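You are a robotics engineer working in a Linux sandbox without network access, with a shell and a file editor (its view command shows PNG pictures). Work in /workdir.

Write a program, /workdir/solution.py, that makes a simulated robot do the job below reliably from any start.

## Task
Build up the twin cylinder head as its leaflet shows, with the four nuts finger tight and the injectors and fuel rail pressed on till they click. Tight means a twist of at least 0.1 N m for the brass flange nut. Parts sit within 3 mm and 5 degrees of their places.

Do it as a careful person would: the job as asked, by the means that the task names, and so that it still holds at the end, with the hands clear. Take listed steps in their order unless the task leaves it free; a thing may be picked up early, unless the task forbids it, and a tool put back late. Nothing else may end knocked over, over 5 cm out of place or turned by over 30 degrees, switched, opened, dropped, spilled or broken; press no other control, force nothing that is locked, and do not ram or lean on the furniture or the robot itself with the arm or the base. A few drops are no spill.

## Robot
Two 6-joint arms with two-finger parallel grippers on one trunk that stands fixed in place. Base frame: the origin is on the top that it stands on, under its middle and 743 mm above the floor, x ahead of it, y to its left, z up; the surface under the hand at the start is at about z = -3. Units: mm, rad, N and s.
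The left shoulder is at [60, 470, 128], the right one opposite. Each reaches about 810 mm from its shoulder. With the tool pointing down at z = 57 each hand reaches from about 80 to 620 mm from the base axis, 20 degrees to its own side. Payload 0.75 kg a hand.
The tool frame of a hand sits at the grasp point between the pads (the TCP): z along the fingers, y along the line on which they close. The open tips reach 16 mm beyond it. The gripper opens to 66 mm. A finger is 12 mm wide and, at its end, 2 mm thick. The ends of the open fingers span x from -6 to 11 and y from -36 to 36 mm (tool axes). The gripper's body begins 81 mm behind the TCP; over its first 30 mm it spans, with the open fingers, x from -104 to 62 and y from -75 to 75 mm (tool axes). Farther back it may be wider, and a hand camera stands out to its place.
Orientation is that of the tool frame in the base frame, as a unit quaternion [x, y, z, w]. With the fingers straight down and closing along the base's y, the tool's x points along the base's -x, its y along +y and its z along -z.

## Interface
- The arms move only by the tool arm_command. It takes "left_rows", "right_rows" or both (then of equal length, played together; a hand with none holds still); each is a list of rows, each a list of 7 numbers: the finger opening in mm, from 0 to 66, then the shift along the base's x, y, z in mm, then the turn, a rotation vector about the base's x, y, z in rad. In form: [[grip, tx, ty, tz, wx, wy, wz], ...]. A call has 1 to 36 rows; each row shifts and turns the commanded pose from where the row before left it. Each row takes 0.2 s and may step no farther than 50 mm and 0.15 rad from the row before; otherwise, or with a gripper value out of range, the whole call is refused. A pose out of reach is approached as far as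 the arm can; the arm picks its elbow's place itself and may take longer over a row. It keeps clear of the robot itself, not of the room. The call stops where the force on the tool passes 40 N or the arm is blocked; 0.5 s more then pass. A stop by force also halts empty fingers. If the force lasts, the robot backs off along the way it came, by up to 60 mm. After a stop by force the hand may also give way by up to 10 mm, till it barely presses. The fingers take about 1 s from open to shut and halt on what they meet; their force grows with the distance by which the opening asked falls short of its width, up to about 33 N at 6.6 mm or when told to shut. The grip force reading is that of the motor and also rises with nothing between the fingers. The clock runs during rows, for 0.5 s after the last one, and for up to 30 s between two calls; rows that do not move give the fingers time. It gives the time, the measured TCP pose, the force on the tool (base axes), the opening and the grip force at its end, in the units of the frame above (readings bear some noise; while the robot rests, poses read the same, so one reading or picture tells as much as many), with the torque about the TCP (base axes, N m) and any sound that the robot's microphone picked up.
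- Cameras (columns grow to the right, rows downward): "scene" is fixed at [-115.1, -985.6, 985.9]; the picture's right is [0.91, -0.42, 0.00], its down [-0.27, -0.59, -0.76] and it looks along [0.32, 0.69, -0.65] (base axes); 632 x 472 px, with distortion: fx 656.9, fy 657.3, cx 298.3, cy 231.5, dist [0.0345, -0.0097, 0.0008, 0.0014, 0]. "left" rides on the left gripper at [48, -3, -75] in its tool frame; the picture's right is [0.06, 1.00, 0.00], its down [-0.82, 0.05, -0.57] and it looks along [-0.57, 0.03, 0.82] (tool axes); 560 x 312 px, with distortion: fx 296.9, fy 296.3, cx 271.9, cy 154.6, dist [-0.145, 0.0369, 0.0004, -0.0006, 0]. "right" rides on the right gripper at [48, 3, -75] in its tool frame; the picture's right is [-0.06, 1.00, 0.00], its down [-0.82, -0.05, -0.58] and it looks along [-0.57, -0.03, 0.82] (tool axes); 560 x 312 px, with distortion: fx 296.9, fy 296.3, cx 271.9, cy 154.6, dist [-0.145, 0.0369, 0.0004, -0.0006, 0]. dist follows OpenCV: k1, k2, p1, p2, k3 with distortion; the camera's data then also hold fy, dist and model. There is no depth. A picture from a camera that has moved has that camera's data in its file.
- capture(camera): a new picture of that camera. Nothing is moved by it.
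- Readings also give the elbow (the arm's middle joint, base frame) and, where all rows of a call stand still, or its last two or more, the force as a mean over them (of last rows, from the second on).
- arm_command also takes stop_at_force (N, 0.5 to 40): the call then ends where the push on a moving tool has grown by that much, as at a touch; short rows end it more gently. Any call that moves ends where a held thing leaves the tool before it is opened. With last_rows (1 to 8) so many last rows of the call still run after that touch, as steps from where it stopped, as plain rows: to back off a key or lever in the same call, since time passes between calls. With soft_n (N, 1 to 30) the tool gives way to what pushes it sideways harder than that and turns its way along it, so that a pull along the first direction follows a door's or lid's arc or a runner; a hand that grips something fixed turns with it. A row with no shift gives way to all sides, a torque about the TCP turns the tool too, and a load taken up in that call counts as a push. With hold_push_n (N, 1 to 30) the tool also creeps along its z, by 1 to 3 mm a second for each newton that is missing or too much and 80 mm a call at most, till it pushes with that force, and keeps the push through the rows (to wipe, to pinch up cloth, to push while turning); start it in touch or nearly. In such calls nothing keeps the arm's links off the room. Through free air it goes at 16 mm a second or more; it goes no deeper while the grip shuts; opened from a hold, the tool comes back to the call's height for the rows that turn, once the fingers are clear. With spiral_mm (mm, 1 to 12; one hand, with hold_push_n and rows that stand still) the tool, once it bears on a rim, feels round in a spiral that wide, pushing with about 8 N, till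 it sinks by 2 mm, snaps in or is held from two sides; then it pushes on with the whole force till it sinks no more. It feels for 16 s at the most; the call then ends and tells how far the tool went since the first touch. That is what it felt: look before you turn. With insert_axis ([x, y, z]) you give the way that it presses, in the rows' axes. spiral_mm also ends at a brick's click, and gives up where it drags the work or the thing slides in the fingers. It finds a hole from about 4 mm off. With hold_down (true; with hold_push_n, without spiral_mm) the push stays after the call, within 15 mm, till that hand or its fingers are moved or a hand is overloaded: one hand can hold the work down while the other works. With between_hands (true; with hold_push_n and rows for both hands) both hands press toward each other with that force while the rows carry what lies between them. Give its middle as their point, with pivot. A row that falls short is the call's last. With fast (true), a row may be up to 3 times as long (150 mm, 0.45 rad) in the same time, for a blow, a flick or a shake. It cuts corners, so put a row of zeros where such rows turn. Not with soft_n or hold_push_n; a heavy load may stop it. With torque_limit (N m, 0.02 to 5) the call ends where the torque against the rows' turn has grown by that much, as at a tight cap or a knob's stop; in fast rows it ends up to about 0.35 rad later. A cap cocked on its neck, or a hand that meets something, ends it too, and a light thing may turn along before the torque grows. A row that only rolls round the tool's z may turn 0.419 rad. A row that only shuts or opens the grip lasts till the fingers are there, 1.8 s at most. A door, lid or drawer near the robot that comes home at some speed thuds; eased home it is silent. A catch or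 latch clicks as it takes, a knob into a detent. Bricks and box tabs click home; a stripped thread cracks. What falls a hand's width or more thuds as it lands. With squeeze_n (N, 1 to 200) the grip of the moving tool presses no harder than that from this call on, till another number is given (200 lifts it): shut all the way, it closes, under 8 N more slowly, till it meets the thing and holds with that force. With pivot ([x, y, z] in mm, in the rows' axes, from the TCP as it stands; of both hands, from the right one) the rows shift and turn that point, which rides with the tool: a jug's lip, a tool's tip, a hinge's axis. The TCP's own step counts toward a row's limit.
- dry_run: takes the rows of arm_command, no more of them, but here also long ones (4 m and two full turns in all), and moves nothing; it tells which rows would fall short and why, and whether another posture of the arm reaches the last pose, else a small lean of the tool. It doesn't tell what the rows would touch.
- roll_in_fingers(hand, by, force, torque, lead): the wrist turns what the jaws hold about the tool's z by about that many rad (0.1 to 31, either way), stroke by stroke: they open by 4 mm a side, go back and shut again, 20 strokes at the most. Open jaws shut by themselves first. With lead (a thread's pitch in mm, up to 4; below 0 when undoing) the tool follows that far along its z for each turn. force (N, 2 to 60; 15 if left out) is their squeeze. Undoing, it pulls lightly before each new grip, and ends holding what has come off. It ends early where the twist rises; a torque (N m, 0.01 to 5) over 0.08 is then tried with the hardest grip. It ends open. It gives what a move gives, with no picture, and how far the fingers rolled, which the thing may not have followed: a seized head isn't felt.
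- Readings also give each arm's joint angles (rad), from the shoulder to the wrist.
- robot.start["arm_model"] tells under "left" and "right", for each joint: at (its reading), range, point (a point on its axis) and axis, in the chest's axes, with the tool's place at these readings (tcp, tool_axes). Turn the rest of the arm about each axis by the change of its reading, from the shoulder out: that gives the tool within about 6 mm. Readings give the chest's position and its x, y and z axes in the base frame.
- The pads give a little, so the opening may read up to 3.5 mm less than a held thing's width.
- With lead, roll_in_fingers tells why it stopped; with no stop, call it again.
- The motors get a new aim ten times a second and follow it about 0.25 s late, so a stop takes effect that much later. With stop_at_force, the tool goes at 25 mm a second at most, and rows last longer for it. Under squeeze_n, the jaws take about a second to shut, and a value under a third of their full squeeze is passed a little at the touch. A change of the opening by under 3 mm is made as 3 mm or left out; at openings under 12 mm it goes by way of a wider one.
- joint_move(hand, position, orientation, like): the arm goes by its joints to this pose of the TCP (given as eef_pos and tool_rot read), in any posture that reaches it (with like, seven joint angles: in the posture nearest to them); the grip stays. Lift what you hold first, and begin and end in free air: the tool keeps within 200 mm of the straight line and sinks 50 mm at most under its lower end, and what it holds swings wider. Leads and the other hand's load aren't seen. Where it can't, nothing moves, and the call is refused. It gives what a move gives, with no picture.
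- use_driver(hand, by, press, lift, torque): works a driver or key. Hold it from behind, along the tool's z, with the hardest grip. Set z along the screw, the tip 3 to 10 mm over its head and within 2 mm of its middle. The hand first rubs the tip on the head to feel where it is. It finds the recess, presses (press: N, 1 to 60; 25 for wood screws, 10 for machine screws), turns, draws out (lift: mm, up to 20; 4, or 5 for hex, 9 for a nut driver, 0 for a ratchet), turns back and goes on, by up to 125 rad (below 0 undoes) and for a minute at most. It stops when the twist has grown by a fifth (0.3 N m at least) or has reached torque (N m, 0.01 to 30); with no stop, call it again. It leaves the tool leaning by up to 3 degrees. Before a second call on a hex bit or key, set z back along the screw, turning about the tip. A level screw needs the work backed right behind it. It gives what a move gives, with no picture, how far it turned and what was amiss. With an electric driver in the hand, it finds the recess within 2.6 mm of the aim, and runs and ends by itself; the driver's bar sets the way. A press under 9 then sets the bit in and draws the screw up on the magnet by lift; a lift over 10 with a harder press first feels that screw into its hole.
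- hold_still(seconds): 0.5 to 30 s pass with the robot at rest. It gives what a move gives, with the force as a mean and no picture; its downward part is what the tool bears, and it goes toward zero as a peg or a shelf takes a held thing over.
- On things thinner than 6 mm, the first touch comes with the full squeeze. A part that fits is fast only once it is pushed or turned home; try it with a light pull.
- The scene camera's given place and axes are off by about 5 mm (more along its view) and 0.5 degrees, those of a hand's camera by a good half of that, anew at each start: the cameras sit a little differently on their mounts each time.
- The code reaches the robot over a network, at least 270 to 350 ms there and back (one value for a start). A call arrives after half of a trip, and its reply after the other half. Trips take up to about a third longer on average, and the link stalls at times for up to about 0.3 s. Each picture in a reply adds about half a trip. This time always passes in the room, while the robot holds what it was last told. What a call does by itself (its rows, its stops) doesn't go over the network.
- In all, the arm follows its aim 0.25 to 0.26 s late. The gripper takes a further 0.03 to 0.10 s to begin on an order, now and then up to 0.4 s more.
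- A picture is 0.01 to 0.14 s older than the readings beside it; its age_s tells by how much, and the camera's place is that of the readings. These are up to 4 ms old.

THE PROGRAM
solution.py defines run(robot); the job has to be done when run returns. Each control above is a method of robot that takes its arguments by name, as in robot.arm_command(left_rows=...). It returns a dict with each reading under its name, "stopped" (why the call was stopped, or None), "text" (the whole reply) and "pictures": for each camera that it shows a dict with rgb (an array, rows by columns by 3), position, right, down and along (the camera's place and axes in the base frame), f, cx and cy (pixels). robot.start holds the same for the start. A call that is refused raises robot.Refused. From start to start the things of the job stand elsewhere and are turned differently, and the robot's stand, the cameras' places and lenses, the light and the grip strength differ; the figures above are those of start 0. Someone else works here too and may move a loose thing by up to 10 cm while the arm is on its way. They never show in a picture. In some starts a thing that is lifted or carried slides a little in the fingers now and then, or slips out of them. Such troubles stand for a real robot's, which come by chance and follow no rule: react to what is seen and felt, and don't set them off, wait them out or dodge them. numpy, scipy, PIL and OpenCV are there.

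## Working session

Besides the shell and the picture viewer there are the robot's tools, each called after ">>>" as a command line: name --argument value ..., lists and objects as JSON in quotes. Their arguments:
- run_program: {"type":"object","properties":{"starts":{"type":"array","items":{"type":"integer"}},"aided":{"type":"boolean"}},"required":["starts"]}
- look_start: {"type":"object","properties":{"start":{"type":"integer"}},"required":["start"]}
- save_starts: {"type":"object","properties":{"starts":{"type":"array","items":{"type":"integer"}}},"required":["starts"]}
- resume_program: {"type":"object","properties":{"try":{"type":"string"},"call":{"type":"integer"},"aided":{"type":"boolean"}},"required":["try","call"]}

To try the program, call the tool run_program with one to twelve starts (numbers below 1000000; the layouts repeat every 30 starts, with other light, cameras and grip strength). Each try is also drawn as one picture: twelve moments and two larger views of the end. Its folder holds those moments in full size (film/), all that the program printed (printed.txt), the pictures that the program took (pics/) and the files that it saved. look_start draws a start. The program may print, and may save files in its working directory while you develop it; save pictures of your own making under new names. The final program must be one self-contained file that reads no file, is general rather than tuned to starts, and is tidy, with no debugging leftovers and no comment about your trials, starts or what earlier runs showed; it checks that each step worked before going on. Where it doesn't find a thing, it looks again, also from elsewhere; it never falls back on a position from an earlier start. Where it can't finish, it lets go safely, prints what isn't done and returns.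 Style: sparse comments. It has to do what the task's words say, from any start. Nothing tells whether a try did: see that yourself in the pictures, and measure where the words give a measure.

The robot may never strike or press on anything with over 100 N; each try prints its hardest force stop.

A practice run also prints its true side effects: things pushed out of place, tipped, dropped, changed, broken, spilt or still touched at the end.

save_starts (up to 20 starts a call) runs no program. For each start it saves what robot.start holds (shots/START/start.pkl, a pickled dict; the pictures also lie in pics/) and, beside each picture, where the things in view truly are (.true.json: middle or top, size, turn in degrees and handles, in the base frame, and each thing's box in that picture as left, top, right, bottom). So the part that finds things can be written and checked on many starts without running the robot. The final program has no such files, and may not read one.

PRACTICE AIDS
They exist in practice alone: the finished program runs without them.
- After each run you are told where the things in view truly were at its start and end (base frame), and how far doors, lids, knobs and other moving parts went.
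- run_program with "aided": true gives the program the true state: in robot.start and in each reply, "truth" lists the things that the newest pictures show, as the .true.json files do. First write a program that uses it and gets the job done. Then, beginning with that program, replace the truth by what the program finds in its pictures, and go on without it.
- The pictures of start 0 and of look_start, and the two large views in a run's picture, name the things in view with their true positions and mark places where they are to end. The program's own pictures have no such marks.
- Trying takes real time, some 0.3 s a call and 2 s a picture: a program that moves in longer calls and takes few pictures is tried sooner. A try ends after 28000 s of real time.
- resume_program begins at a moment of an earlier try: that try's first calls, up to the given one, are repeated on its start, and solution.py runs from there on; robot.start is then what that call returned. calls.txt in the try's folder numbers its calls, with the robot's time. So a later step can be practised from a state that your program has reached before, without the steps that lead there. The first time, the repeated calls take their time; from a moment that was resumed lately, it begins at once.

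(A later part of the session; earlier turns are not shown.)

>>> run_program --starts '[126,127,129,130,131,132,134,135,136,138]' --aided true

```text
start 126: the program ran to its end; ended at 817 s after 386 calls; force stops 0; side effects: none; picture: runs/036_start126/film.png
truly, at the start (base frame, mm): shimmed tappet middle [251.0, 286.0, 5.0], turned 1.0 degrees; shimmed tappet middle [462.0, 229.0, 5.0], turned -92.0 degrees; shimmed tappet middle [637.0, 233.0, 5.0], turned 144.0 degrees; shimmed tappet middle [404.0, 287.0, 5.0], turned 127.0 degrees; camshaft middle [194.0, 33.0, 15.0], turned -132.0 degrees; cam bearing cap middle [138.0, -358.0, 2.0], turned -140.0 degrees; cam bearing cap middle [232.0, -279.0, 2.0], turned -8.0 degrees; brass flange nut middle [130.0, -177.0, -1.0], turned 12.0 degrees; brass flange nut middle [319.0, -294.0, -1.0], turned 66.0 degrees; brass flange nut middle [327.0, -466.0, -1.0], turned 95.0 degrees; brass flange nut middle [369.0, -212.0, -1.0], turned -120.0 degrees; port injector middle [458.0, -89.0, 2.0], turned -132.0 degrees; port injector middle [487.0, -182.0, 2.0], turned -99.0 degrees; fuel rail middle [484.0, -438.0, 3.0], turned -167.0 degrees; cylinder head leaflet middle [664.0, -163.0, 122.0], turned -98.0 degrees
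truly, at the end (base frame, mm): shimmed tappet middle [352.0, -38.0, 71.0], turned 49.0 degrees; shimmed tappet middle [347.0, -81.0, 71.0], turned -152.0 degrees; shimmed tappet middle [356.0, 0.0, 71.0], turned -120.0 degrees; shimmed tappet middle [343.0, -120.0, 71.0], turned 65.0 degrees; camshaft middle [352.0, -41.0, 102.0], turned -96.0 degrees; cam bearing cap middle [138.0, -358.0, 2.0], turned -140.0 degrees; cam bearing cap middle [360.0, 35.0, 112.0], turned -96.0 degrees; brass flange nut middle [130.0, -177.0, -1.0], turned 12.0 degrees; brass flange nut middle [319.0, -294.0, -1.0], turned 66.0 degrees; brass flange nut middle [327.0, -466.0, -1.0], turned 95.0 degrees; brass flange nut middle [369.0, -212.0, -1.0], turned -120.0 degrees; port injector middle [458.0, -89.0, 2.0], turned -132.0 degrees; port injector middle [487.0, -182.0, 2.0], turned -99.0 degrees; fuel rail middle [484.0, -438.0, 3.0], turned -167.0 degrees; long lead boot middle [335.0, 424.0, 2.0], turned -6.0 degrees; long lead boot middle [294.0, 436.0, 2.0], turned -6.0 degrees
Stopped (cap: the arm was blocked). Not fitted: 1 x cap, 4 x nut, 2 x injector, 1 x fuel rail.

start 127: the program ran to its end; ended at 1529 s after 802 calls; force stops 0; side effects: none; picture: runs/036_start127/film.png
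truly, at the start (base frame, mm): shimmed tappet middle [160.0, 180.0, 6.0], turned -149.0 degrees; shimmed tappet middle [594.0, 338.0, 6.0], turned -62.0 degrees; shimmed tappet middle [519.0, 43.0, 6.0], turned 35.0 degrees; shimmed tappet middle [143.0, 296.0, 6.0], turned -88.0 degrees; camshaft middle [480.0, 295.0, 17.0], turned 83.0 degrees; cam bearing cap middle [487.0, -76.0, 2.0], turned 36.0 degrees; cam bearing cap middle [521.0, -163.0, 2.0], turned 8.0 degrees; brass flange nut middle [205.0, 50.0, -1.0], turned 75.0 degrees; brass flange nut middle [147.0, -18.0, -1.0], turned 34.0 degrees; brass flange nut middle [518.0, 129.0, -1.0], turned 165.0 degrees; brass flange nut middle [268.0, -259.0, -1.0], turned 100.0 degrees; port injector middle [132.0, -148.0, 2.0], turned -85.0 degrees; port injector middle [558.0, -257.0, 2.0], turned -50.0 degrees; fuel rail middle [210.0, -63.0, 4.0], turned -96.0 degrees; cylinder head leaflet middle [661.0, 73.0, 127.0], turned -88.0 degrees
truly, at the end (base frame, mm): shimmed tappet middle [347.0, -4.0, 76.0], turned -76.0 degrees; shimmed tappet middle [343.0, 82.0, 76.0], turned -145.0 degrees; shimmed tappet middle [341.0, 123.0, 76.0], turned 140.0 degrees; shimmed tappet middle [345.0, 36.0, 76.0], turned 37.0 degrees; camshaft middle [343.0, 80.0, 108.0], turned -88.0 degrees; cam bearing cap middle [339.0, 160.0, 118.0], turned 93.0 degrees; cam bearing cap middle [348.0, -41.0, 118.0], turned -88.0 degrees; brass flange nut middle [364.0, 161.0, 135.0], turned 145.0 degrees; brass flange nut middle [315.0, 159.0, 135.0], turned -87.0 degrees; brass flange nut middle [373.0, -40.0, 135.0], turned -52.0 degrees; brass flange nut middle [324.0, -43.0, 135.0], turned -38.0 degrees; port injector middle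 [257.0, 98.0, 59.0], turned -85.0 degrees; port injector middle [261.0, 13.0, 59.0], turned -88.0 degrees; fuel rail middle [264.0, 56.0, 98.0], turned 92.0 degrees; long lead boot middle [298.0, 545.0, 2.0], turned 2.0 degrees; long lead boot middle [256.0, 535.0, 2.0], turned 2.0 degrees
The cylinder head is built up.

start 129: the program ran to its end; ended at 1628 s after 881 calls; force stops 0; side effects: none; picture: runs/036_start129/film.png
truly, at the start (base frame, mm): shimmed tappet middle [189.0, -60.0, 12.0], turned -46.0 degrees; shimmed tappet middle [509.0, 60.0, 12.0], turned -19.0 degrees; shimmed tappet middle [182.0, 23.0, 12.0], turned -47.0 degrees; shimmed tappet middle [420.0, 209.0, 12.0], turned -6.0 degrees; camshaft middle [382.0, 114.0, 37.0], turned -173.0 degrees; cam bearing cap middle [487.0, -542.0, 8.0], turned 139.0 degrees; cam bearing cap middle [492.0, -289.0, 8.0], turned -21.0 degrees; brass flange nut middle [525.0, -443.0, 5.0], turned 59.0 degrees; brass flange nut middle [565.0, -281.0, 5.0], turned -84.0 degrees; brass flange nut middle [468.0, -400.0, 5.0], turned 126.0 degrees; brass flange nut middle [331.0, -283.0, 5.0], turned -177.0 degrees; port injector middle [519.0, -161.0, 8.0], turned 30.0 degrees; port injector middle [359.0, -432.0, 8.0], turned -97.0 degrees; fuel rail middle [241.0, -286.0, 9.0], turned -33.0 degrees; long lead boot middle [289.0, 367.0, 9.0], turned 7.0 degrees; long lead boot middle [248.0, 354.0, 9.0], turned 7.0 degrees
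truly, at the end (base frame, mm): shimmed tappet middle [371.0, -135.0, 74.0], turned -147.0 degrees; shimmed tappet middle [361.0, -58.0, 74.0], turned -35.0 degrees; shimmed tappet middle [375.0, -171.0, 74.0], turned 70.0 degrees; shimmed tappet middle [366.0, -95.0, 74.0], turned 65.0 degrees; camshaft middle [366.0, -96.0, 103.0], turned -83.0 degrees; cam bearing cap middle [358.0, -25.0, 113.0], turned -84.0 degrees; cam bearing cap middle [379.0, -205.0, 113.0], turned -83.0 degrees; brass flange nut middle [336.0, -27.0, 128.0], turned 151.0 degrees; brass flange nut middle [356.0, -207.0, 128.0], turned -106.0 degrees; brass flange nut middle [380.0, -22.0, 128.0], turned 79.0 degrees; brass flange nut middle [401.0, -202.0, 128.0], turned 121.0 degrees; port injector middle [296.0, -162.0, 59.0], turned -85.0 degrees; port injector middle [288.0, -85.0, 59.0], turned -83.0 degrees; fuel rail middle [296.0, -123.0, 94.0], turned 97.0 degrees; long lead boot middle [289.0, 367.0, 9.0], turned 7.0 degrees; long lead boot middle [248.0, 354.0, 9.0], turned 7.0 degrees
The cylinder head is built up.

start 130: the program ran to its end; ended at 1667 s after 861 calls; force stops 0; side effects: none; picture: runs/036_start130/film.png
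truly, at the start (base frame, mm): shimmed tappet middle [199.0, 30.0, 7.0], turned -163.0 degrees; shimmed tappet middle [318.0, 236.0, 7.0], turned 168.0 degrees; shimmed tappet middle [196.0, 134.0, 7.0], turned -96.0 degrees; shimmed tappet middle [412.0, 311.0, 7.0], turned -163.0 degrees; camshaft middle [355.0, 111.0, 32.0], turned -174.0 degrees; cam bearing cap middle [220.0, -557.0, 4.0], turned 154.0 degrees; cam bearing cap middle [476.0, -45.0, 4.0], turned 22.0 degrees; brass flange nut middle [505.0, -294.0, 1.0], turned -22.0 degrees; brass flange nut middle [311.0, -276.0, 1.0], turned 80.0 degrees; brass flange nut middle [645.0, -333.0, 1.0], turned -167.0 degrees; brass flange nut middle [347.0, -467.0, 1.0], turned -142.0 degrees; port injector middle [438.0, -558.0, 4.0], turned -145.0 degrees; port injector middle [484.0, -423.0, 4.0], turned 11.0 degrees; fuel rail middle [467.0, -189.0, 5.0], turned -106.0 degrees; cylinder head leaflet middle [650.0, -70.0, 136.0], turned -85.0 degrees; long lead boot middle [222.0, 352.0, 5.0], turned 6.0 degrees
truly, at the end (base frame, mm): shimmed tappet middle [338.0, -97.0, 68.0], turned 128.0 degrees; shimmed tappet middle [342.0, -136.0, 68.0], turned 54.0 degrees; shimmed tappet middle [334.0, -62.0, 68.0], turned 18.0 degrees; camshaft middle [338.0, -98.0, 96.0], turned -84.0 degrees; cam bearing cap middle [331.0, -30.0, 105.0], turned 96.0 degrees; cam bearing cap middle [350.0, -204.0, 105.0], turned -85.0 degrees; brass flange nut middle [352.0, -27.0, 120.0], turned 20.0 degrees; brass flange nut middle [329.0, -207.0, 120.0], turned -160.0 degrees; brass flange nut middle [371.0, -202.0, 120.0], turned -174.0 degrees; brass flange nut middle [309.0, -32.0, 120.0], turned -84.0 degrees;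 port injector middle [271.0, -162.0, 53.0], turned -86.0 degrees; port injector middle [262.0, -88.0, 53.0], turned -85.0 degrees; fuel rail middle [270.0, -125.0, 87.0], turned 96.0 degrees; long lead boot middle [263.0, 364.0, 5.0], turned 6.0 degrees; long lead boot middle [222.0, 352.0, 5.0], turned 6.0 degrees; long lead boot middle [180.0, 355.0, 5.0], turned 6.0 degrees
The cylinder head is built up.

start 131: the program ran to its end; ended at 1472 s after 759 calls; force stops 0; side effects: none; picture: runs/036_start131/film.png
truly, at the start (base frame, mm): shimmed tappet middle [252.0, 204.0, 4.0], turned -168.0 degrees; shimmed tappet middle [187.0, 102.0, 4.0], turned -51.0 degrees; shimmed tappet middle [486.0, -5.0, 4.0], turned 81.0 degrees; shimmed tappet middle [513.0, -63.0, 4.0], turned 45.0 degrees; camshaft middle [385.0, 102.0, 31.0], turned -177.0 degrees; cam bearing cap middle [555.0, -443.0, 0.0], turned 109.0 degrees; cam bearing cap middle [480.0, -187.0, 0.0], turned -11.0 degrees; brass flange nut middle [348.0, -587.0, -3.0], turned -178.0 degrees; brass flange nut middle [484.0, -118.0, -3.0], turned 44.0 degrees; brass flange nut middle [475.0, -269.0, -3.0], turned -64.0 degrees; brass flange nut middle [167.0, -185.0, -3.0], turned 131.0 degrees; port injector middle [540.0, -171.0, 0.0], turned -97.0 degrees; port injector middle [454.0, -516.0, 0.0], turned -49.0 degrees; fuel rail middle [327.0, -406.0, 1.0], turned -174.0 degrees; long lead boot middle [304.0, 360.0, 0.0], turned 3.0 degrees; long lead boot middle [263.0, 349.0, 0.0], turned 3.0 degrees
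truly, at the end (base frame, mm): shimmed tappet middle [354.0, -64.0, 71.0], turned -103.0 degrees; shimmed tappet middle [361.0, -186.0, 71.0], turned 162.0 degrees; shimmed tappet middle [357.0, -103.0, 71.0], turned 65.0 degrees; shimmed tappet middle [359.0, -147.0, 71.0], turned -84.0 degrees; camshaft middle [357.0, -105.0, 102.0], turned -87.0 degrees; cam bearing cap middle [352.0, -28.0, 112.0], turned -87.0 degrees; cam bearing cap middle [363.0, -222.0, 112.0], turned 94.0 degrees; brass flange nut middle [329.0, -29.0, 128.0], turned 42.0 degrees; brass flange nut middle [388.0, -220.0, 128.0], turned 90.0 degrees; brass flange nut middle [340.0, -223.0, 128.0], turned -157.0 degrees; brass flange nut middle [376.0, -26.0, 128.0], turned 28.0 degrees; port injector middle [279.0, -171.0, 55.0], turned -85.0 degrees; port injector middle [274.0, -88.0, 55.0], turned -88.0 degrees; fuel rail middle [281.0, -130.0, 92.0], turned 93.0 degrees; long lead boot middle [304.0, 360.0, 0.0], turned 3.0 degrees; long lead boot middle [263.0, 349.0, 0.0], turned 3.0 degrees
The cylinder head is built up.

start 132: the program ran to its end; ended at 1777 s after 1006 calls; force stops 1, the hardest at 42 N; side effects: none; picture: runs/036_start132/film.png
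truly, at the start (base frame, mm): shimmed tappet middle [319.0, 312.0, 8.0], turned -44.0 degrees; shimmed tappet middle [246.0, 346.0, 8.0], turned 11.0 degrees; shimmed tappet middle [476.0, -27.0, 8.0], turned 12.0 degrees; shimmed tappet middle [131.0, 144.0, 8.0], turned -149.0 degrees; camshaft middle [534.0, 342.0, 18.0], turned -87.0 degrees; cam bearing cap middle [258.0, -281.0, 4.0], turned 126.0 degrees; cam bearing cap middle [465.0, -139.0, 4.0], turned 168.0 degrees; brass flange nut middle [442.0, 93.0, 1.0], turned -28.0 degrees; brass flange nut middle [569.0, -381.0, 1.0], turned -136.0 degrees; brass flange nut middle [173.0, 23.0, 1.0], turned 61.0 degrees; brass flange nut middle [331.0, -339.0, 1.0], turned 148.0 degrees; port injector middle [571.0, -312.0, 4.0], turned 120.0 degrees; port injector middle [394.0, -371.0, 4.0], turned 3.0 degrees; fuel rail middle [409.0, -202.0, 5.0], turned 75.0 degrees; cylinder head leaflet middle [638.0, -17.0, 117.0], turned -93.0 degrees; long lead boot middle [293.0, 478.0, 4.0], turned -2.0 degrees
truly, at the end (base frame, mm): shimmed tappet middle [345.0, 57.0, 74.0], turned -72.0 degrees; shimmed tappet middle [342.0, -25.0, 74.0], turned 150.0 degrees; shimmed tappet middle [343.0, 18.0, 74.0], turned -103.0 degrees; camshaft middle [343.0, 16.0, 105.0], turned -92.0 degrees; cam bearing cap middle [346.0, 93.0, 115.0], turned 88.0 degrees; cam bearing cap middle [339.0, -99.0, 115.0], turned -92.0 degrees; brass flange nut middle [370.0, 92.0, 131.0], turned 103.0 degrees; brass flange nut middle [322.0, 94.0, 131.0], turned 164.0 degrees; brass flange nut middle [363.0, -101.0, 131.0], turned -40.0 degrees; port injector middle [261.0, -44.0, 59.0], turned -55.0 degrees; port injector middle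 [263.0, 41.0, 58.0], turned -93.0 degrees; fuel rail middle [409.0, -202.0, 5.0], turned 75.0 degrees; long lead boot middle [335.0, 484.0, 4.0], turned -2.0 degrees; long lead boot middle [293.0, 478.0, 4.0], turned -2.0 degrees; long lead boot middle [251.0, 487.0, 4.0], turned -2.0 degrees; long lead boot middle [209.0, 481.0, 4.0], turned -2.0 degrees
Stopped (injector: the fingers didn't close on it squarely). Not fitted: 1 x injector, 1 x fuel rail.

start 134: the program ran to its end; ended at 1707 s after 874 calls; force stops 0; side effects: none; picture: runs/036_start134/film.png
truly, at the start (base frame, mm): shimmed tappet middle [279.0, 239.0, 11.0], turned 121.0 degrees; shimmed tappet middle [293.0, 173.0, 11.0], turned -74.0 degrees; shimmed tappet middle [466.0, -15.0, 11.0], turned 69.0 degrees; shimmed tappet middle [451.0, -119.0, 11.0], turned -167.0 degrees; camshaft middle [292.0, 37.0, 21.0], turned 0.0 degrees; cam bearing cap middle [132.0, -230.0, 8.0], turned 109.0 degrees; cam bearing cap middle [484.0, -253.0, 8.0], turned 38.0 degrees; brass flange nut middle [520.0, -368.0, 5.0], turned -44.0 degrees; brass flange nut middle [246.0, -402.0, 5.0], turned 135.0 degrees; brass flange nut middle [543.0, -460.0, 5.0], turned -59.0 degrees; brass flange nut middle [285.0, -483.0, 5.0], turned 155.0 degrees; port injector middle [508.0, -170.0, 8.0], turned -175.0 degrees; port injector middle [363.0, -365.0, 8.0], turned 51.0 degrees; fuel rail middle [284.0, -590.0, 9.0], turned 55.0 degrees; firing order chart middle [617.0, 602.0, 124.0], turned -88.0 degrees; long lead boot middle [261.0, 349.0, 9.0], turned 2.0 degrees
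truly, at the end (base frame, mm): shimmed tappet middle [342.0, -108.0, 74.0], turned -83.0 degrees; shimmed tappet middle [343.0, -148.0, 74.0], turned -60.0 degrees; shimmed tappet middle [345.0, -184.0, 74.0], turned -132.0 degrees; camshaft middle [342.0, -108.0, 103.0], turned -88.0 degrees; cam bearing cap middle [339.0, -37.0, 112.0], turned -88.0 degrees; cam bearing cap middle [345.0, -219.0, 112.0], turned -89.0 degrees; brass flange nut middle [323.0, -219.0, 128.0], turned 166.0 degrees; brass flange nut middle [362.0, -36.0, 128.0], turned -75.0 degrees; brass flange nut middle [317.0, -38.0, 128.0], turned 179.0 degrees; brass flange nut middle [368.0, -218.0, 128.0], turned -94.0 degrees; port injector middle [267.0, -169.0, 59.0], turned -88.0 degrees; port injector middle [265.0, -92.0, 59.0], turned -89.0 degrees; fuel rail middle [270.0, -130.0, 94.0], turned 92.0 degrees; long lead boot middle [303.0, 358.0, 9.0], turned 2.0 degrees; long lead boot middle [261.0, 349.0, 9.0], turned 2.0 degrees; long lead boot middle [219.0, 355.0, 9.0], turned 2.0 degrees
The cylinder head is built up.

start 135: the program ran to its end; ended at 1662 s after 895 calls; force stops 0; side effects: none; picture: runs/036_start135/film.png
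truly, at the start (base frame, mm): shimmed tappet middle [394.0, 216.0, 6.0], turned 155.0 degrees; shimmed tappet middle [198.0, -109.0, 6.0], turned -97.0 degrees; shimmed tappet middle [363.0, 274.0, 6.0], turned 147.0 degrees; shimmed tappet middle [474.0, -58.0, 6.0], turned -10.0 degrees; camshaft middle [298.0, 38.0, 19.0], turned -156.0 degrees; cam bearing cap middle [421.0, -348.0, 2.0], turned -137.0 degrees; cam bearing cap middle [451.0, -507.0, 2.0], turned -173.0 degrees; brass flange nut middle [193.0, -461.0, -1.0], turned -105.0 degrees; brass flange nut middle [278.0, -362.0, -1.0], turned -26.0 degrees; brass flange nut middle [200.0, -410.0, -1.0], turned 98.0 degrees; brass flange nut middle [461.0, -213.0, -1.0], turned 86.0 degrees; port injector middle [528.0, -485.0, 2.0], turned 64.0 degrees; port injector middle [473.0, -147.0, 2.0], turned -78.0 degrees; fuel rail middle [548.0, -249.0, 3.0], turned -97.0 degrees; firing order chart middle [602.0, 602.0, 125.0], turned -86.0 degrees
truly, at the end (base frame, mm): shimmed tappet middle [350.0, -79.0, 70.0], turned -7.0 degrees; shimmed tappet middle [353.0, -116.0, 70.0], turned 67.0 degrees; shimmed tappet middle [356.0, -158.0, 70.0], turned 137.0 degrees; camshaft middle [353.0, -116.0, 100.0], turned -86.0 degrees; cam bearing cap middle [360.0, -231.0, 110.0], turned -85.0 degrees; cam bearing cap middle [347.0, -44.0, 110.0], turned 93.0 degrees; brass flange nut middle [384.0, -229.0, 125.0], turned -119.0 degrees; brass flange nut middle [325.0, -46.0, 125.0], turned -87.0 degrees; brass flange nut middle [338.0, -232.0, 125.0], turned 76.0 degrees; brass flange nut middle [371.0, -43.0, 125.0], turned 79.0 degrees; port injector middle [273.0, -103.0, 55.0], turned -87.0 degrees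; port injector middle [278.0, -182.0, 55.0], turned -88.0 degrees; fuel rail middle [280.0, -143.0, 90.0], turned 94.0 degrees; long lead boot middle [171.0, 330.0, 3.0], turned 4.0 degrees; firing order chart middle [602.0, 602.0, 125.0], turned -86.0 degrees
The cylinder head is built up.

start 136: the program ran to its end; ended at 1535 s after 803 calls; force stops 0; side effects: none; picture: runs/036_start136/film.png
truly, at the start (base frame, mm): shimmed tappet middle [179.0, 229.0, 13.0], turned -128.0 degrees; shimmed tappet middle [551.0, 373.0, 13.0], turned 18.0 degrees; shimmed tappet middle [521.0, 112.0, 13.0], turned -112.0 degrees; shimmed tappet middle [403.0, 399.0, 13.0], turned 3.0 degrees; camshaft middle [410.0, 270.0, 41.0], turned 179.0 degrees; cam bearing cap middle [401.0, -117.0, 9.0], turned -78.0 degrees; cam bearing cap middle [381.0, -215.0, 9.0], turned 163.0 degrees; brass flange nut middle [609.0, -202.0, 6.0], turned -77.0 degrees; brass flange nut middle [160.0, -213.0, 6.0], turned 163.0 degrees; brass flange nut middle [246.0, -256.0, 6.0], turned -99.0 degrees; brass flange nut middle [204.0, 65.0, 6.0], turned 31.0 degrees; port injector middle [77.0, -62.0, 9.0], turned 98.0 degrees; port injector middle [96.0, -283.0, 9.0], turned -177.0 degrees; fuel rail middle [432.0, -388.0, 10.0], turned 17.0 degrees; cylinder head leaflet middle [672.0, 89.0, 136.0], turned -94.0 degrees
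truly, at the end (base frame, mm): shimmed tappet middle [367.0, 69.0, 81.0], turned -101.0 degrees; shimmed tappet middle [365.0, -16.0, 81.0], turned -84.0 degrees; shimmed tappet middle [368.0, 108.0, 81.0], turned 17.0 degrees; shimmed tappet middle [366.0, 24.0, 81.0], turned 139.0 degrees; camshaft middle [367.0, 67.0, 113.0], turned -91.0 degrees; cam bearing cap middle [365.0, -54.0, 123.0], turned 88.0 degrees; cam bearing cap middle [368.0, 145.0, 123.0], turned -92.0 degrees; brass flange nut middle [389.0, -54.0, 140.0], turned -85.0 degrees; brass flange nut middle [340.0, -53.0, 140.0], turned -69.0 degrees; brass flange nut middle [392.0, 145.0, 140.0], turned -120.0 degrees; brass flange nut middle [344.0, 146.0, 140.0], turned 124.0 degrees; port injector middle [283.0, 90.0, 65.0], turned -93.0 degrees; port injector middle [282.0, 5.0, 65.0], turned -91.0 degrees; fuel rail middle [287.0, 47.0, 103.0], turned 89.0 degrees; long lead boot middle [307.0, 526.0, 9.0], turned -1.0 degrees; long lead boot middle [349.0, 533.0, 9.0], turned -1.0 degrees
The cylinder head is built up.

start 138: the program ran to its end; ended at 1740 s after 678 calls; force stops 0; side effects: none; picture: runs/036_start138/film.png
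truly, at the start (base frame, mm): shimmed tappet middle [404.0, 292.0, 10.0], turned -121.0 degrees; shimmed tappet middle [545.0, 49.0, 10.0], turned 82.0 degrees; shimmed tappet middle [193.0, 209.0, 10.0], turned 149.0 degrees; shimmed tappet middle [472.0, 359.0, 10.0], turned 145.0 degrees; camshaft middle [402.0, 215.0, 35.0], turned 180.0 degrees; cam bearing cap middle [494.0, -100.0, 7.0], turned -110.0 degrees; cam bearing cap middle [471.0, 22.0, 7.0], turned -73.0 degrees; brass flange nut middle [219.0, 5.0, 4.0], turned -155.0 degrees; brass flange nut middle [443.0, -384.0, 4.0], turned -172.0 degrees; brass flange nut middle [155.0, -39.0, 4.0], turned 127.0 degrees; port injector middle [264.0, -154.0, 7.0], turned 90.0 degrees; port injector middle [546.0, -219.0, 7.0], turned 41.0 degrees; fuel rail middle [430.0, -292.0, 8.0], turned -92.0 degrees; long lead boot middle [298.0, 469.0, 8.0], turned 0.0 degrees; cylinder head leaflet middle [684.0, -20.0, 129.0], turned -89.0 degrees; long lead boot middle [340.0, 477.0, 8.0], turned 0.0 degrees
truly, at the end (base frame, mm): shimmed tappet middle [362.0, 10.0, 72.0], turned -56.0 degrees; shimmed tappet middle [362.0, 46.0, 72.0], turned -12.0 degrees; shimmed tappet middle [361.0, -66.0, 72.0], turned 34.0 degrees; shimmed tappet middle [361.0, -30.0, 72.0], turned 50.0 degrees; camshaft middle [379.0, 108.0, 92.0], turned -128.0 degrees; cam bearing cap middle [494.0, -100.0, 7.0], turned -110.0 degrees; cam bearing cap middle [471.0, 22.0, 7.0], turned -73.0 degrees; brass flange nut middle [219.0, 5.0, 4.0], turned -155.0 degrees; brass flange nut middle [443.0, -384.0, 4.0], turned -172.0 degrees; brass flange nut middle [155.0, -39.0, 4.0], turned 127.0 degrees; port injector middle [264.0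, -154.0, 7.0], turned 90.0 degrees; port injector middle [546.0, -219.0, 7.0], turned 41.0 degrees; fuel rail middle [430.0, -292.0, 8.0], turned -92.0 degrees; long lead boot middle [340.0, 477.0, 8.0], turned 0.0 degrees; long lead boot middle [298.0, 469.0, 8.0], turned 0.0 degrees; long lead boot middle [256.0, 477.0, 8.0], turned 0.0 degrees
Stopped (camshaft: it wasn't found). Not fitted: 1 x camshaft, 2 x cap, 4 x nut, 2 x injector, 1 x fuel rail.
```

```bash
cd /workdir; python3 dev/sm.py 036 | cut -c1-1800
```

```text
036_start126 [352.0 -60.4 73.2 -6.3 101.7] pics 28 missing [0, 0, 0, 0, 0, 0]
 82 tap: L7g4 m.52/z1/r1(0) | 104 tap: L2g5 ~ m.49/z1/r1(0) | 132 tap: L1g2 ~ m.37/z7/r11(7) [162 inspect : it doesn't sit right] R10g3s R2g0 m.57/z2/r0(0) | 208 tap: L10g5 ~ m.47/z9/r9(7) [232 inspect : it doesn't sit right] R12g3s R3g0 m.55/z1/r1(0) | 282 cam: L9g3 m.42/z-1/r1(0) | 314 cap: R6g12 ~ m.53/z-1/r1(0) | 343 cap: R6g24 346! right  out of reach, approached as far as arm can [346 pick : the arm was blocked] R9g25 351! right  out of reach, approached as far as arm can [351 travel : the arm was blocked] R15g24 356! right  out of reach, approached as far as arm can [356 travel : the arm was blocked] R18g25 361! right  out of reach, approached as far as arm can [361 travel : the arm was blocked] R24g24 366! right  out of reach, approached as far as arm can [366 travel : the arm was blocked] R27g25 371! right  out of reach, approached as far as arm can [371 travel : the arm was blocked] R31g30 376! right  out of reach, approached as far as arm can [376 travel : the arm was blocked] R34g10 381! right  out of reach, approached as far as arm can [381 travel : the arm was blocked] [385 install : cap: the arm was blocked] end 386 t816 r731
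036_start127 [342.6 57.9 77.7 2.5 107.1] pics 28 missing [0, 0, 0, 0, 0, 0]
 82 tap: L1g1 ~ m.55/z2/r1(0) | 106 tap: L1g0 ~ m.46/z2/r1(0) | 132 tap: L2g2 ~ m.45/z1/r1(0) | 158 tap: L3g5 m.45/z2/r1(0) | 182 cam: L2g10 m.58/z-1/r0(2) | 212 cap: R10g20s L0g20 m.53/z-1/r1(0) | 260 cap: R5g24 m.67/z-0/r0(0) | 287 nut: L0g0 | 369 nut: L1g0 | 442 nut: R0g0 | 523 nut: L14g1s L13g0s R0g0 | 641 inj: R12g137s ~ L0g3 snap m.45/z2/r0(0) | 696 inj: R12g137s L0g2 snap m.65/z1/r1(0) | 750 fue: L13g66s L5g68 ~ m.65/z3/r1(0) snap m.85/z1/r0(0) end 802 t1529 r1298
036_start129 [370.4 -114.3 76.3 6.8 96.2] pics 27 missing [0, 0, 0, 0, 0, 0]
 82 tap: R0g0 m.46/z2/r0(0) | 107 tap: R0g0 m.55/z1/r0(0) | 134 tap: L8g0s R0g0 ~ m.56/z1/r1(0) | 183 tap: L11g2s R0g0 m.55/z1/r1(0) | 225 cam: L8g11s R0g11 R1g9 m.58/z-1/r1(1) | 282 cap: R1g21 ~ m.58/z-1/r1(0) | 306 cap: R2g22 m.72/z-0/r0(0) | 332 nut: R0g0 | 434 nut: R1g0 | 547 nut: R4g0 R1g0 | 642 nut: R9g2s R5g0 | 740 inj: R12g139s ~ R1g2 snap m.53/z1/r1(0) | 791 inj: R14g141s R1g3 ~ snap m.60/z1/r2(0) | 845 fue: R4g67 m.77/z2/r1(0) snap m.82/z1/r0(0) end 881 t1628 r1414
036_start130 [343.4 -111.4 69.9 6.5 93.3] pics 29 missing [0, 0, 0, 0, 0, 0]
 82 tap: R0g0 m.50/z2/r0(0) | 106 tap: R5g2 m.35/z0/r1(0) | 136 tap: L8g0s R0g0 m.41/z2/r0(0) | 184 tap: L8g0s R0g0 m.52/z1/r1(0) | 226 cam: L8g11s R0g11 m.52/z-0/r0(0) | 282 cap: R1g20 ~ m.60/z-1/r0(0) | 308 cap: R6g33 m.70/z-0/r2(0) | 334 nut: R0g0 | 410 nut: R4g0 R2g0 | 507 nut: R9g2s R0g0 | 601 nut: R11g4s R0g0 | 719 inj: R12g132s ~ R1g2 snap m.46/z2/r0(0) | 774 inj: R12g132s R1g2 snap m.56/z2/r1(0) | 825 fue: R6g64 m.72/z2/r0(0) snap m.86/z1/r0(0) end 861 t1666 r1397
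036_start131 [354.5 -126.9 72.6 3.3 103.3] pics 26 missing [0, 0, 0, 0, 0, 0]
 82 tap: R1g3 ~ m.48/z2/r1(0) | 107 tap: R2g2 m.38/z1/r1(0) | 132 tap: R3g5 ~ ~ ~ ~ 163F m.47/z1/r1(0) | 177 tap: R7g6 ~ m.61/z1/r1(0) | 206 cam: L9g8s R0g11 R0g10 m.45/z-0/r2(2) | 260 cap: R0g20 [262 spot : it wasn't where it should be] seek0 R3g20 m.56/z0/r1(0) | 297 cap: R8g20 m.54/z-1/r1(0) | 323 nut: R0g0 | 400 nut: R0g0 | 468 nut: R1g0 | 541 nut: R5g0 R6g0 | 620 inj: R12g132s R0g2 snap m.55/z2/r0(0) | 671 inj: R31g134s R0g3 R1g3 snap m.67/z2/r0(0) | 725 fue: R4g67 ~ m.76/z3/r0(0) snap m.86/z1/r1(0) end 759 t1472 r1261
036_start132 [343.7 2.7 76.7 -0.8 102.3] pics 30 missing [0, 0, 0, 0, 0, 0]
 82 tap: R3g5 ~ m.21/z1/r1(0) | 110 tap: L1g2 m.46/z1/r1(0) | 135 tap: L0g0 m.44/z1/r1(0) | 160 tap: L0g0 m.33/z1/r0(0) | 188 cam: L1g6 m.55/z-1/r1(1) | 221 cap: R8g20s L0g20 m.52/z-1/r1(0) | 272 cap: R2g20 [277 spot : it wasn't where it should be] seek0 R10g35 ~ m.63/z-1/r1(0) | 316 nut: L0g0 | 404 nut: L6g0 501!   1 (left ) force on tool passed its limit at 42  [501 run_down : the arm was blocked] | 529 nut: R0g0 | 630 nut: R0g0 | 729 inj: R14g195s 741!   6 (right ) held thing left tool [741 pick : it slipped out of the fingers] R14g195s ~ 767F ~ L1g3 snap m.55/z1/r0(0) | 810 inj: R16g197s ~ R0g2 [847 grasp : the fingers didn't close on it ] R3g3 [866 grasp : the fingers didn't close on it ] L5g3 [881 grasp : the fingers didn't close on it ] L8g2 R8g3 R13g5 [908 grasp : the fingers didn't close on it ] L13g3 [930 grasp : the fingers didn't close on it ] L16g2 [950 grasp : the fingers didn't close on it ] R22g224s L15g2 [985 pick : the fingers didn't get round it] R18g211s [1001 grasp : the fingers didn't close on it ] [1005 install : injector: the fingers didn't ] end 1006 t1777 r1478
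036_start134 [337.2 -128.4 75.0 1.7 96.5] pics 26 missing [0, 0, 0, 0, 0, 0]
 80 tap: R0g0 m.53/z0/r0(0) | 104 tap: R2g3 m.35/z1/r1(0) | 130 tap: L7g0s R0g0 m.42/z2/r1(0) | 176 tap: L7g0s R0g0 m.67/z0/r2(0) | 221 cam: L13g10s R0g10 R0g11 m.62/z-1/r5(5) [282 inspect : it doesn't sit right] R3g10 m.49/z-1/r2(2) | 318 cap: R0g20 m.60/z-0/r1(0) | 341 cap: R1g20 ~ m.64/z-1/r1(0) | 364 nut: R0g0 | 447 nut: R0g0 [451 spot : it wasn't where it should be] seek0 R3g0 493!   5 (right ) held thing left tool [493 press : it slipped out of the fingers] | 565 nut: R1g0 | 652 nut: R2g0 | 737 inj: R12g134s R0g2 ~ snap m.58/z1/r0(0) | 786 inj: R17g99s ~ R1g2 snap m.58/z1/r2(0) | 838 fue: R5g66 m.74/z2/r0(0) snap m.85/z1/r1(0) end 874 t1707 r1392
036_start135 [357.1 -138.6 72.9 4.1 98.8] pics 27 missing [0, 0, 0, 0, 0, 0]
 82 tap: R0g0 m.56/z2/r1(0) | 105 tap: R2g2 m.47/z0/r1(0) | 131 tap: L7g4 142!   1 (left ) held thing left tool [142 travel : it slipped out of the fingers] L7g4 ~ m.61/z1/r1(0) | 174 tap: L8g0s R0g0 m.59/z1/r1(0) | 219 cam: L13g6s L14g6s R1g9 R0g11 m.57/z-1/r5(4) [276 inspect : it doesn't sit right] R3g10 m.50/z-1/r2(2) | 310 cap: R0g20 m.57/z-0/r2(0) | 334 cap: R1g20 m.63/z-1/r1(0) | 359 nut: R0g0 | 441 nut: R6g0 | 513 nut: R9g2s R0g0 | 613 nut: R10g2s R0g0 | 707 inj: R12g139s ~ R1g2 snap m.55/z1/r8(0) [762 inspect : it doesn't sit right] R6g2 778! heard pop snap m.56/z1/r1(0) | 798 inj: R21g140s R12g132s R1g3 snap m.62/z1/r1(0) | 862 fue: R11g68 m.75/z2/r1(0) snap m.81/z1/r0(0) end 895 t1662 r1429
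036_start136 [372.4 44.5 83.4 -1.6 105.4] pics 29 missing [0, 0, 0, 0, 0, 0]
 82 tap: L1g2 m.49/z2/r1(0) | 109 tap: L0g1 m.39/z1/r1(0) | 130 tap: L0g0 m.39/z1/r1(0) | 154 tap: L2g2 ~ m.36/z2/r1(0) | 179 cam: L1g8 m.54/z-1/r1(0) | 210 cap: R8g20s L0g20 m.58/z-1/r1(0) | 256 cap: R11g35 m.50/z-0/r1(0) | 282 nut: L0g0 | 372 nut: R7g0s L0g0 | 471 nut: R1g0 | 555 nut: R10g3s R10g2s R0g0 | 656 inj: L12g132s L0g2 L1g2 snap m.63/z2/r0(0) | 710 inj: R14g133s L0g2 snap m.61/z1/r0(0) | 762 fue: R8g63 m.72/z2/r1(0) snap m.84/z1/r0(0) end 803 t1535 r1312
036_start138 [360.5 -15.6 73.8 -0.9 94.2] pics 29 missing [0, 0, 0, 0, 0, 0]
 82 tap: L7g0s R0g0 m.53/z2/r0(0) | 124 tap: L1g3 ~ m.66/z3/r10(0) [151 inspect : it doesn't sit right] R118g3s R2g0 m.49/z1/r1(0) | 200 tap: L0g0 ~ m.38/z2/r1(0) | 225 tap: L10g7s 240!   33 (left ) held thing left tool, heard thud [240 travel : it slipped out of the fingers] seek0 L0g0 264!   6 (left ) held thing left tool [264 pick : it slipped out of the fingers] L0g0 ~ m.37/z2/r1(0) | 292 cam: L2g6 304!   6 (left ) held thing left tool [304 travel : it slipped out of the fingers] seek0 L2g6 339F 351F 358F ~ 367F [369 lower : it wouldn't go into its place] 372!   17 (left ) held thing left tool [372 travel : it slipped out of the fingers] seek1 [428 choose : it wasn't found] seek1 [477 choose : it wasn't found] seek1 [526 choose : it wasn't found] seek1 [577 choose : it wasn't found] seek1 [626 choose : it wasn't found] seek1 [677 choose : it wasn't found] [677 install : camshaft: it wasn't found] end 678 t1740 r1676
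```

```bash
cd /workdir && wc -l src/*.py dev/*.py && cat src/c_arm.py
```

```text
   220 src/a_geom.py
   339 src/b_pic.py
   173 src/c_arm.py
   193 src/d_shape.py
   223 src/e_parts.py
   177 src/f_find.py
   182 src/g_room.py
   562 src/h_job.py
   114 dev/base.py
     7 dev/build.py
     5 dev/cache.py
    54 dev/cal1.py
    43 dev/cal2.py
    14 dev/closeups.py
     8 dev/crop.py
    62 dev/e1.py
    13 dev/e2.py
    57 dev/e3.py
   111 dev/e4.py
    21 dev/e5.py
    20 dev/e6.py
    20 dev/e7.py
    16 dev/e8.py
     4 dev/ed.py
    44 dev/fit2.py
    35 dev/fitshape.py
    35 dev/fric.py
    64 dev/full.py
     7 dev/heads.py
    48 dev/ikfit.py
    12 dev/jl.py
    12 dev/lag.py
    18 dev/lagj.py
    15 dev/mont.py
    50 dev/off.py
     3 dev/only.py
    22 dev/pay.py
    13 dev/pivot.py
    30 dev/rp.py
    42 dev/setup1.py
     9 dev/sh.py
    47 dev/shapes.py
     6 dev/show.py
    24 dev/sm.py
  2069 dev/sol.py
    31 dev/sv.py
    23 dev/tcock.py
    40 dev/tfeel.py
    15 dev/tfind.py
    38 dev/theld.py
    11 dev/tinj.py
    12 dev/tlook.py
    14 dev/tmis.py
    32 dev/tplan.py
    11 dev/troll.py
    10 dev/truth.py
    25 dev/twhy.py
     9 dev/vcam.py
    10 dev/vfind.py
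    22 dev/why.py
    62 dev/wrap.py
    47 dev/xp.py
  5655 total
# ---------------------------------------------------------------- moving an arm

JOINT_STIFFNESS = np.array([240, 265, 227, 50, 42, 15]) * 1e3  # N mm per rad
JOINT_SAG = np.array([0, 25, 4, 10, 4, 0]) * 1e-3
PAYLOAD_SAG = np.array([0, 3.4, 1.7, 0, 1.5, 0]) * 1e-3  # per N
ENCODER_STEP = 1.53e-3


class Setback(Exception):
    """A step didn't work."""


class Slip(Setback):
    """What was held has left the fingers."""


class Arm:
    def __init__(self, robot, hand):
        self.robot, self.hand = robot, hand
        start = robot.start
        tool = shift(*start[hand + "_eef_pos"])
        tool[:3, :3] = Rotation.from_quat(start[hand + "_tool_rot"]).as_matrix()
        self.kin = Kinematics(hand, start["chest position"], inv(tool) @ camera_pose(start["pictures"][hand]))
        self.clicks = 0
        self.note(start)
        self.aim = self.q.copy()  # where the joints would rest without friction
        self.grip, self.payload = OPEN, 0.0

    def note(self, reply):
        self.q = np.delete(reply[self.hand + "_joint angles"], 2)
        self.gap = reply[self.hand + "_finger_gap"]
        self.clicks += str(reply.get("heard")).count("snap")
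        return reply

    @property
    def pose(self):
        return self.kin.true_pose(self.q)

    def friction(self, q):
        """How far each joint trails its aim."""
        return np.array([1.4, 7.5 + (10.5 + 1.25 * self.payload) * self.kin.loads(q)[1], 7, 1.3, 3, 1.3]) * 1e-3

    def sag(self, q):
        return (JOINT_SAG + self.payload * PAYLOAD_SAG) * self.kin.loads(q)

    def bear(self, payload):
        self.aim += (payload - self.payload) * PAYLOAD_SAG * self.kin.loads(self.aim)
        self.payload = payload

    def command(self, aim):
        return self.kin.read_pose(aim - self.sag(aim))

    def send(self, aims, grip=None, **options):
        """Play these aims of the motors, one a row."""
        self.grip = self.grip if grip is None else float(np.clip(grip, 0, OPEN))
        rows, last = [], self.command(self.aim)
        for aim in aims:
            pose = self.command(aim)
            step = between(last, pose)
            pieces = int(max(norm(step[:3]) / 49, norm(step[3:]) / 0.148)) + 1
            rows += [[self.grip, *(step / pieces).tolist()]] * pieces
            last = pose
        return self.play(rows, aims[-1], **options)

    def play(self, rows, aim, **options):
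        """Run rows that end at this aim; tells why they were stopped, if so."""
        for i in range(0, len(rows), 36):
            reply = self.note(self.robot.arm_command(**{self.hand + "_rows": rows[i:i + 36]}, **options))
            stopped = reply["stopped"] or next((key for key in reply if "out of reach" in key), None)
            if stopped:
                self.aim = self.q + 0.35 * self.sag(self.q)
                if "left the tool" in stopped:
                    raise Slip("it slipped out of the fingers")
                return stopped
        self.aim = aim.copy()

    def follow(self, path, grip=None, free=True, **options):
        """Go through these joint readings, leading each joint by its friction."""
        aims, at, way = [], self.q.copy(), np.zeros(6)
        turned = self.q.copy()
        for q in path:
            moves = np.abs(q - at) > 0.6 * ENCODER_STEP
            turned = np.where(moves & (np.sign(q - at) != way), at, turned)
            way = np.where(moves, np.sign(q - at), way)
            if not aims and len(path) > 1:
                aims.append(np.where(way, at + way * self.friction(at), self.aim))
            at = np.where(moves | (np.sign(q - at) == way), q, at)
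            aims.append(np.where(way, at + way * self.friction(q), self.aim))
        stopped = self.send(aims, grip, **options)
        if free and stopped:
            raise Setback("the arm was blocked")
        if free:
            slid = way * (self.q - turned) > 1.5 * ENCODER_STEP
            slid |= way * (self.aim - self.q) > self.friction(self.q)
            surprise = slid * (self.q + way * self.friction(self.q) - self.aim)
            self.aim += surprise * (0.55 if norm(self.kin.jacobian(self.q)[:3] @ surprise) < 2.5 else 0.9)

    def glide(self, goal, stride=15.0, grip=None, free=True):
        """Go to a true pose along a straight line."""
        start = self.pose
        step = between(start, goal)
        count = int(max(norm(step[:3]), 200 * norm(step[3:])) / stride) + 1
        path = [self.kin.solve(moved(start, step * (i + 1) / count)) for i in range(count)]
        if np.abs(np.diff([self.q] + path, axis=0)).max() > 1:
            raise Setback("the wrist is at its limit")
        self.follow(path + path[-1:], grip, free)

    def swing(self, stops, pace=1.0):
        """Joint readings along even turns of all joints from stop to stop."""
        path = []
        for start, goal in zip([self.q] + stops, stops):
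            poses = [self.kin.read_pose(q) for q in np.linspace(start, goal, 5)]
            steps = np.array([between(a, b) for a, b in zip(poses, poses[1:])])
            rows = 4 * max(norm(steps[:, :3]).max() / 44, norm(steps[:, 3:]).max() / 0.14) / pace
            if rows > 0.05:
                count = int(rows) + 1
                path += [start + share / count * (goal - start) for share in np.r_[np.arange(count) + 0.5, count]]
        return path + stops[-1:]

    def settle(self, goal, within=0.6, level=1.0):
        """Creep up to a true pose in free air."""
        q = self.kin.solve(goal)
        for attempt in range(5):
            miss = between(self.pose, goal) / (1 + 0.12 * attempt)
            if norm(miss[:2]) < within and abs(miss[2]) < level and norm(miss[3:]) < 0.015:
                break
            self.follow([q])

    def aim_for(self, force):
        strain = self.kin.jacobian(self.q)[:3].T @ force / JOINT_STIFFNESS
        return self.q + strain + np.clip(strain / 0.002, -1, 1) * self.friction(self.q)

    def press(self, force):
        """Bear on what the tool touches with this force; tells why it was stopped, if so."""
        goal = self.aim_for(force)
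        return self.send(list(np.linspace(self.aim, goal, 4)[1:]) + [goal] * 2)

    def stir(self, down, aside):
        """Bear down lightly while pushing to all sides in turn."""
        pushes = np.vstack([ring(share * aside, 10, -down) for share in (0.4, 0.7, 1)] + [-down * EZ] * 2)
        self.send([self.aim_for(force) for force in pushes])

    def relax(self):
        self.send([self.q])

    def twist(self, angle, feed=0.0, stride=0.41, **options):
        """Roll about the tool's axis while sinking by feed; tells why it was stopped, if so."""
        count = int(abs(angle) / stride) + 1
        sink = np.linalg.solve(self.kin.jacobian(self.q), [0, 0, -feed, 0, 0, 0])
        row = [self.grip, 0.0, 0.0, -feed / count, *(self.command(self.aim)[:3, 2] * angle / count).tolist()]
        return self.play([row] * count, self.aim + sink + np.eye(6)[5] * self.kin.side * angle, **options)

    def set_grip(self, grip):
        self.send([self.aim], grip)

    def look(self):
        return Picture(self.robot.capture(camera=self.hand)["pictures"][self.hand], self.kin, self.gap)

    def posture(self, point, roll=0.0, lean=0.0, sway=0.0):
        """Tool pointing down at a point, leaned away from the shoulder and sideways, and rolled."""
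        way = point[:2] - self.kin.shoulder[:2]
        return (shift(*point) @ turn(2, np.arctan2(way[1], way[0])) @ turn(1, -lean) @ turn(0, sway) @ DOWN
                @ turn(2, self.kin.side * roll))

    def around(self, heading, reach, z):
        """A point by its place round the shoulder; headings count toward the other arm."""
        return np.r_[self.kin.shoulder[:2] + reach * np.array([np.cos(heading), self.kin.side * np.sin(heading)]), z]

    def view(self, posture, distance, slant=0.36):
        """Draw a posture back till its point lies in the clear part of the hand's picture."""
        return posture @ shift(*-(self.kin.mount[:3, 3] + distance * np.array([-np.sin(slant), 0, np.cos(slant)])))
```

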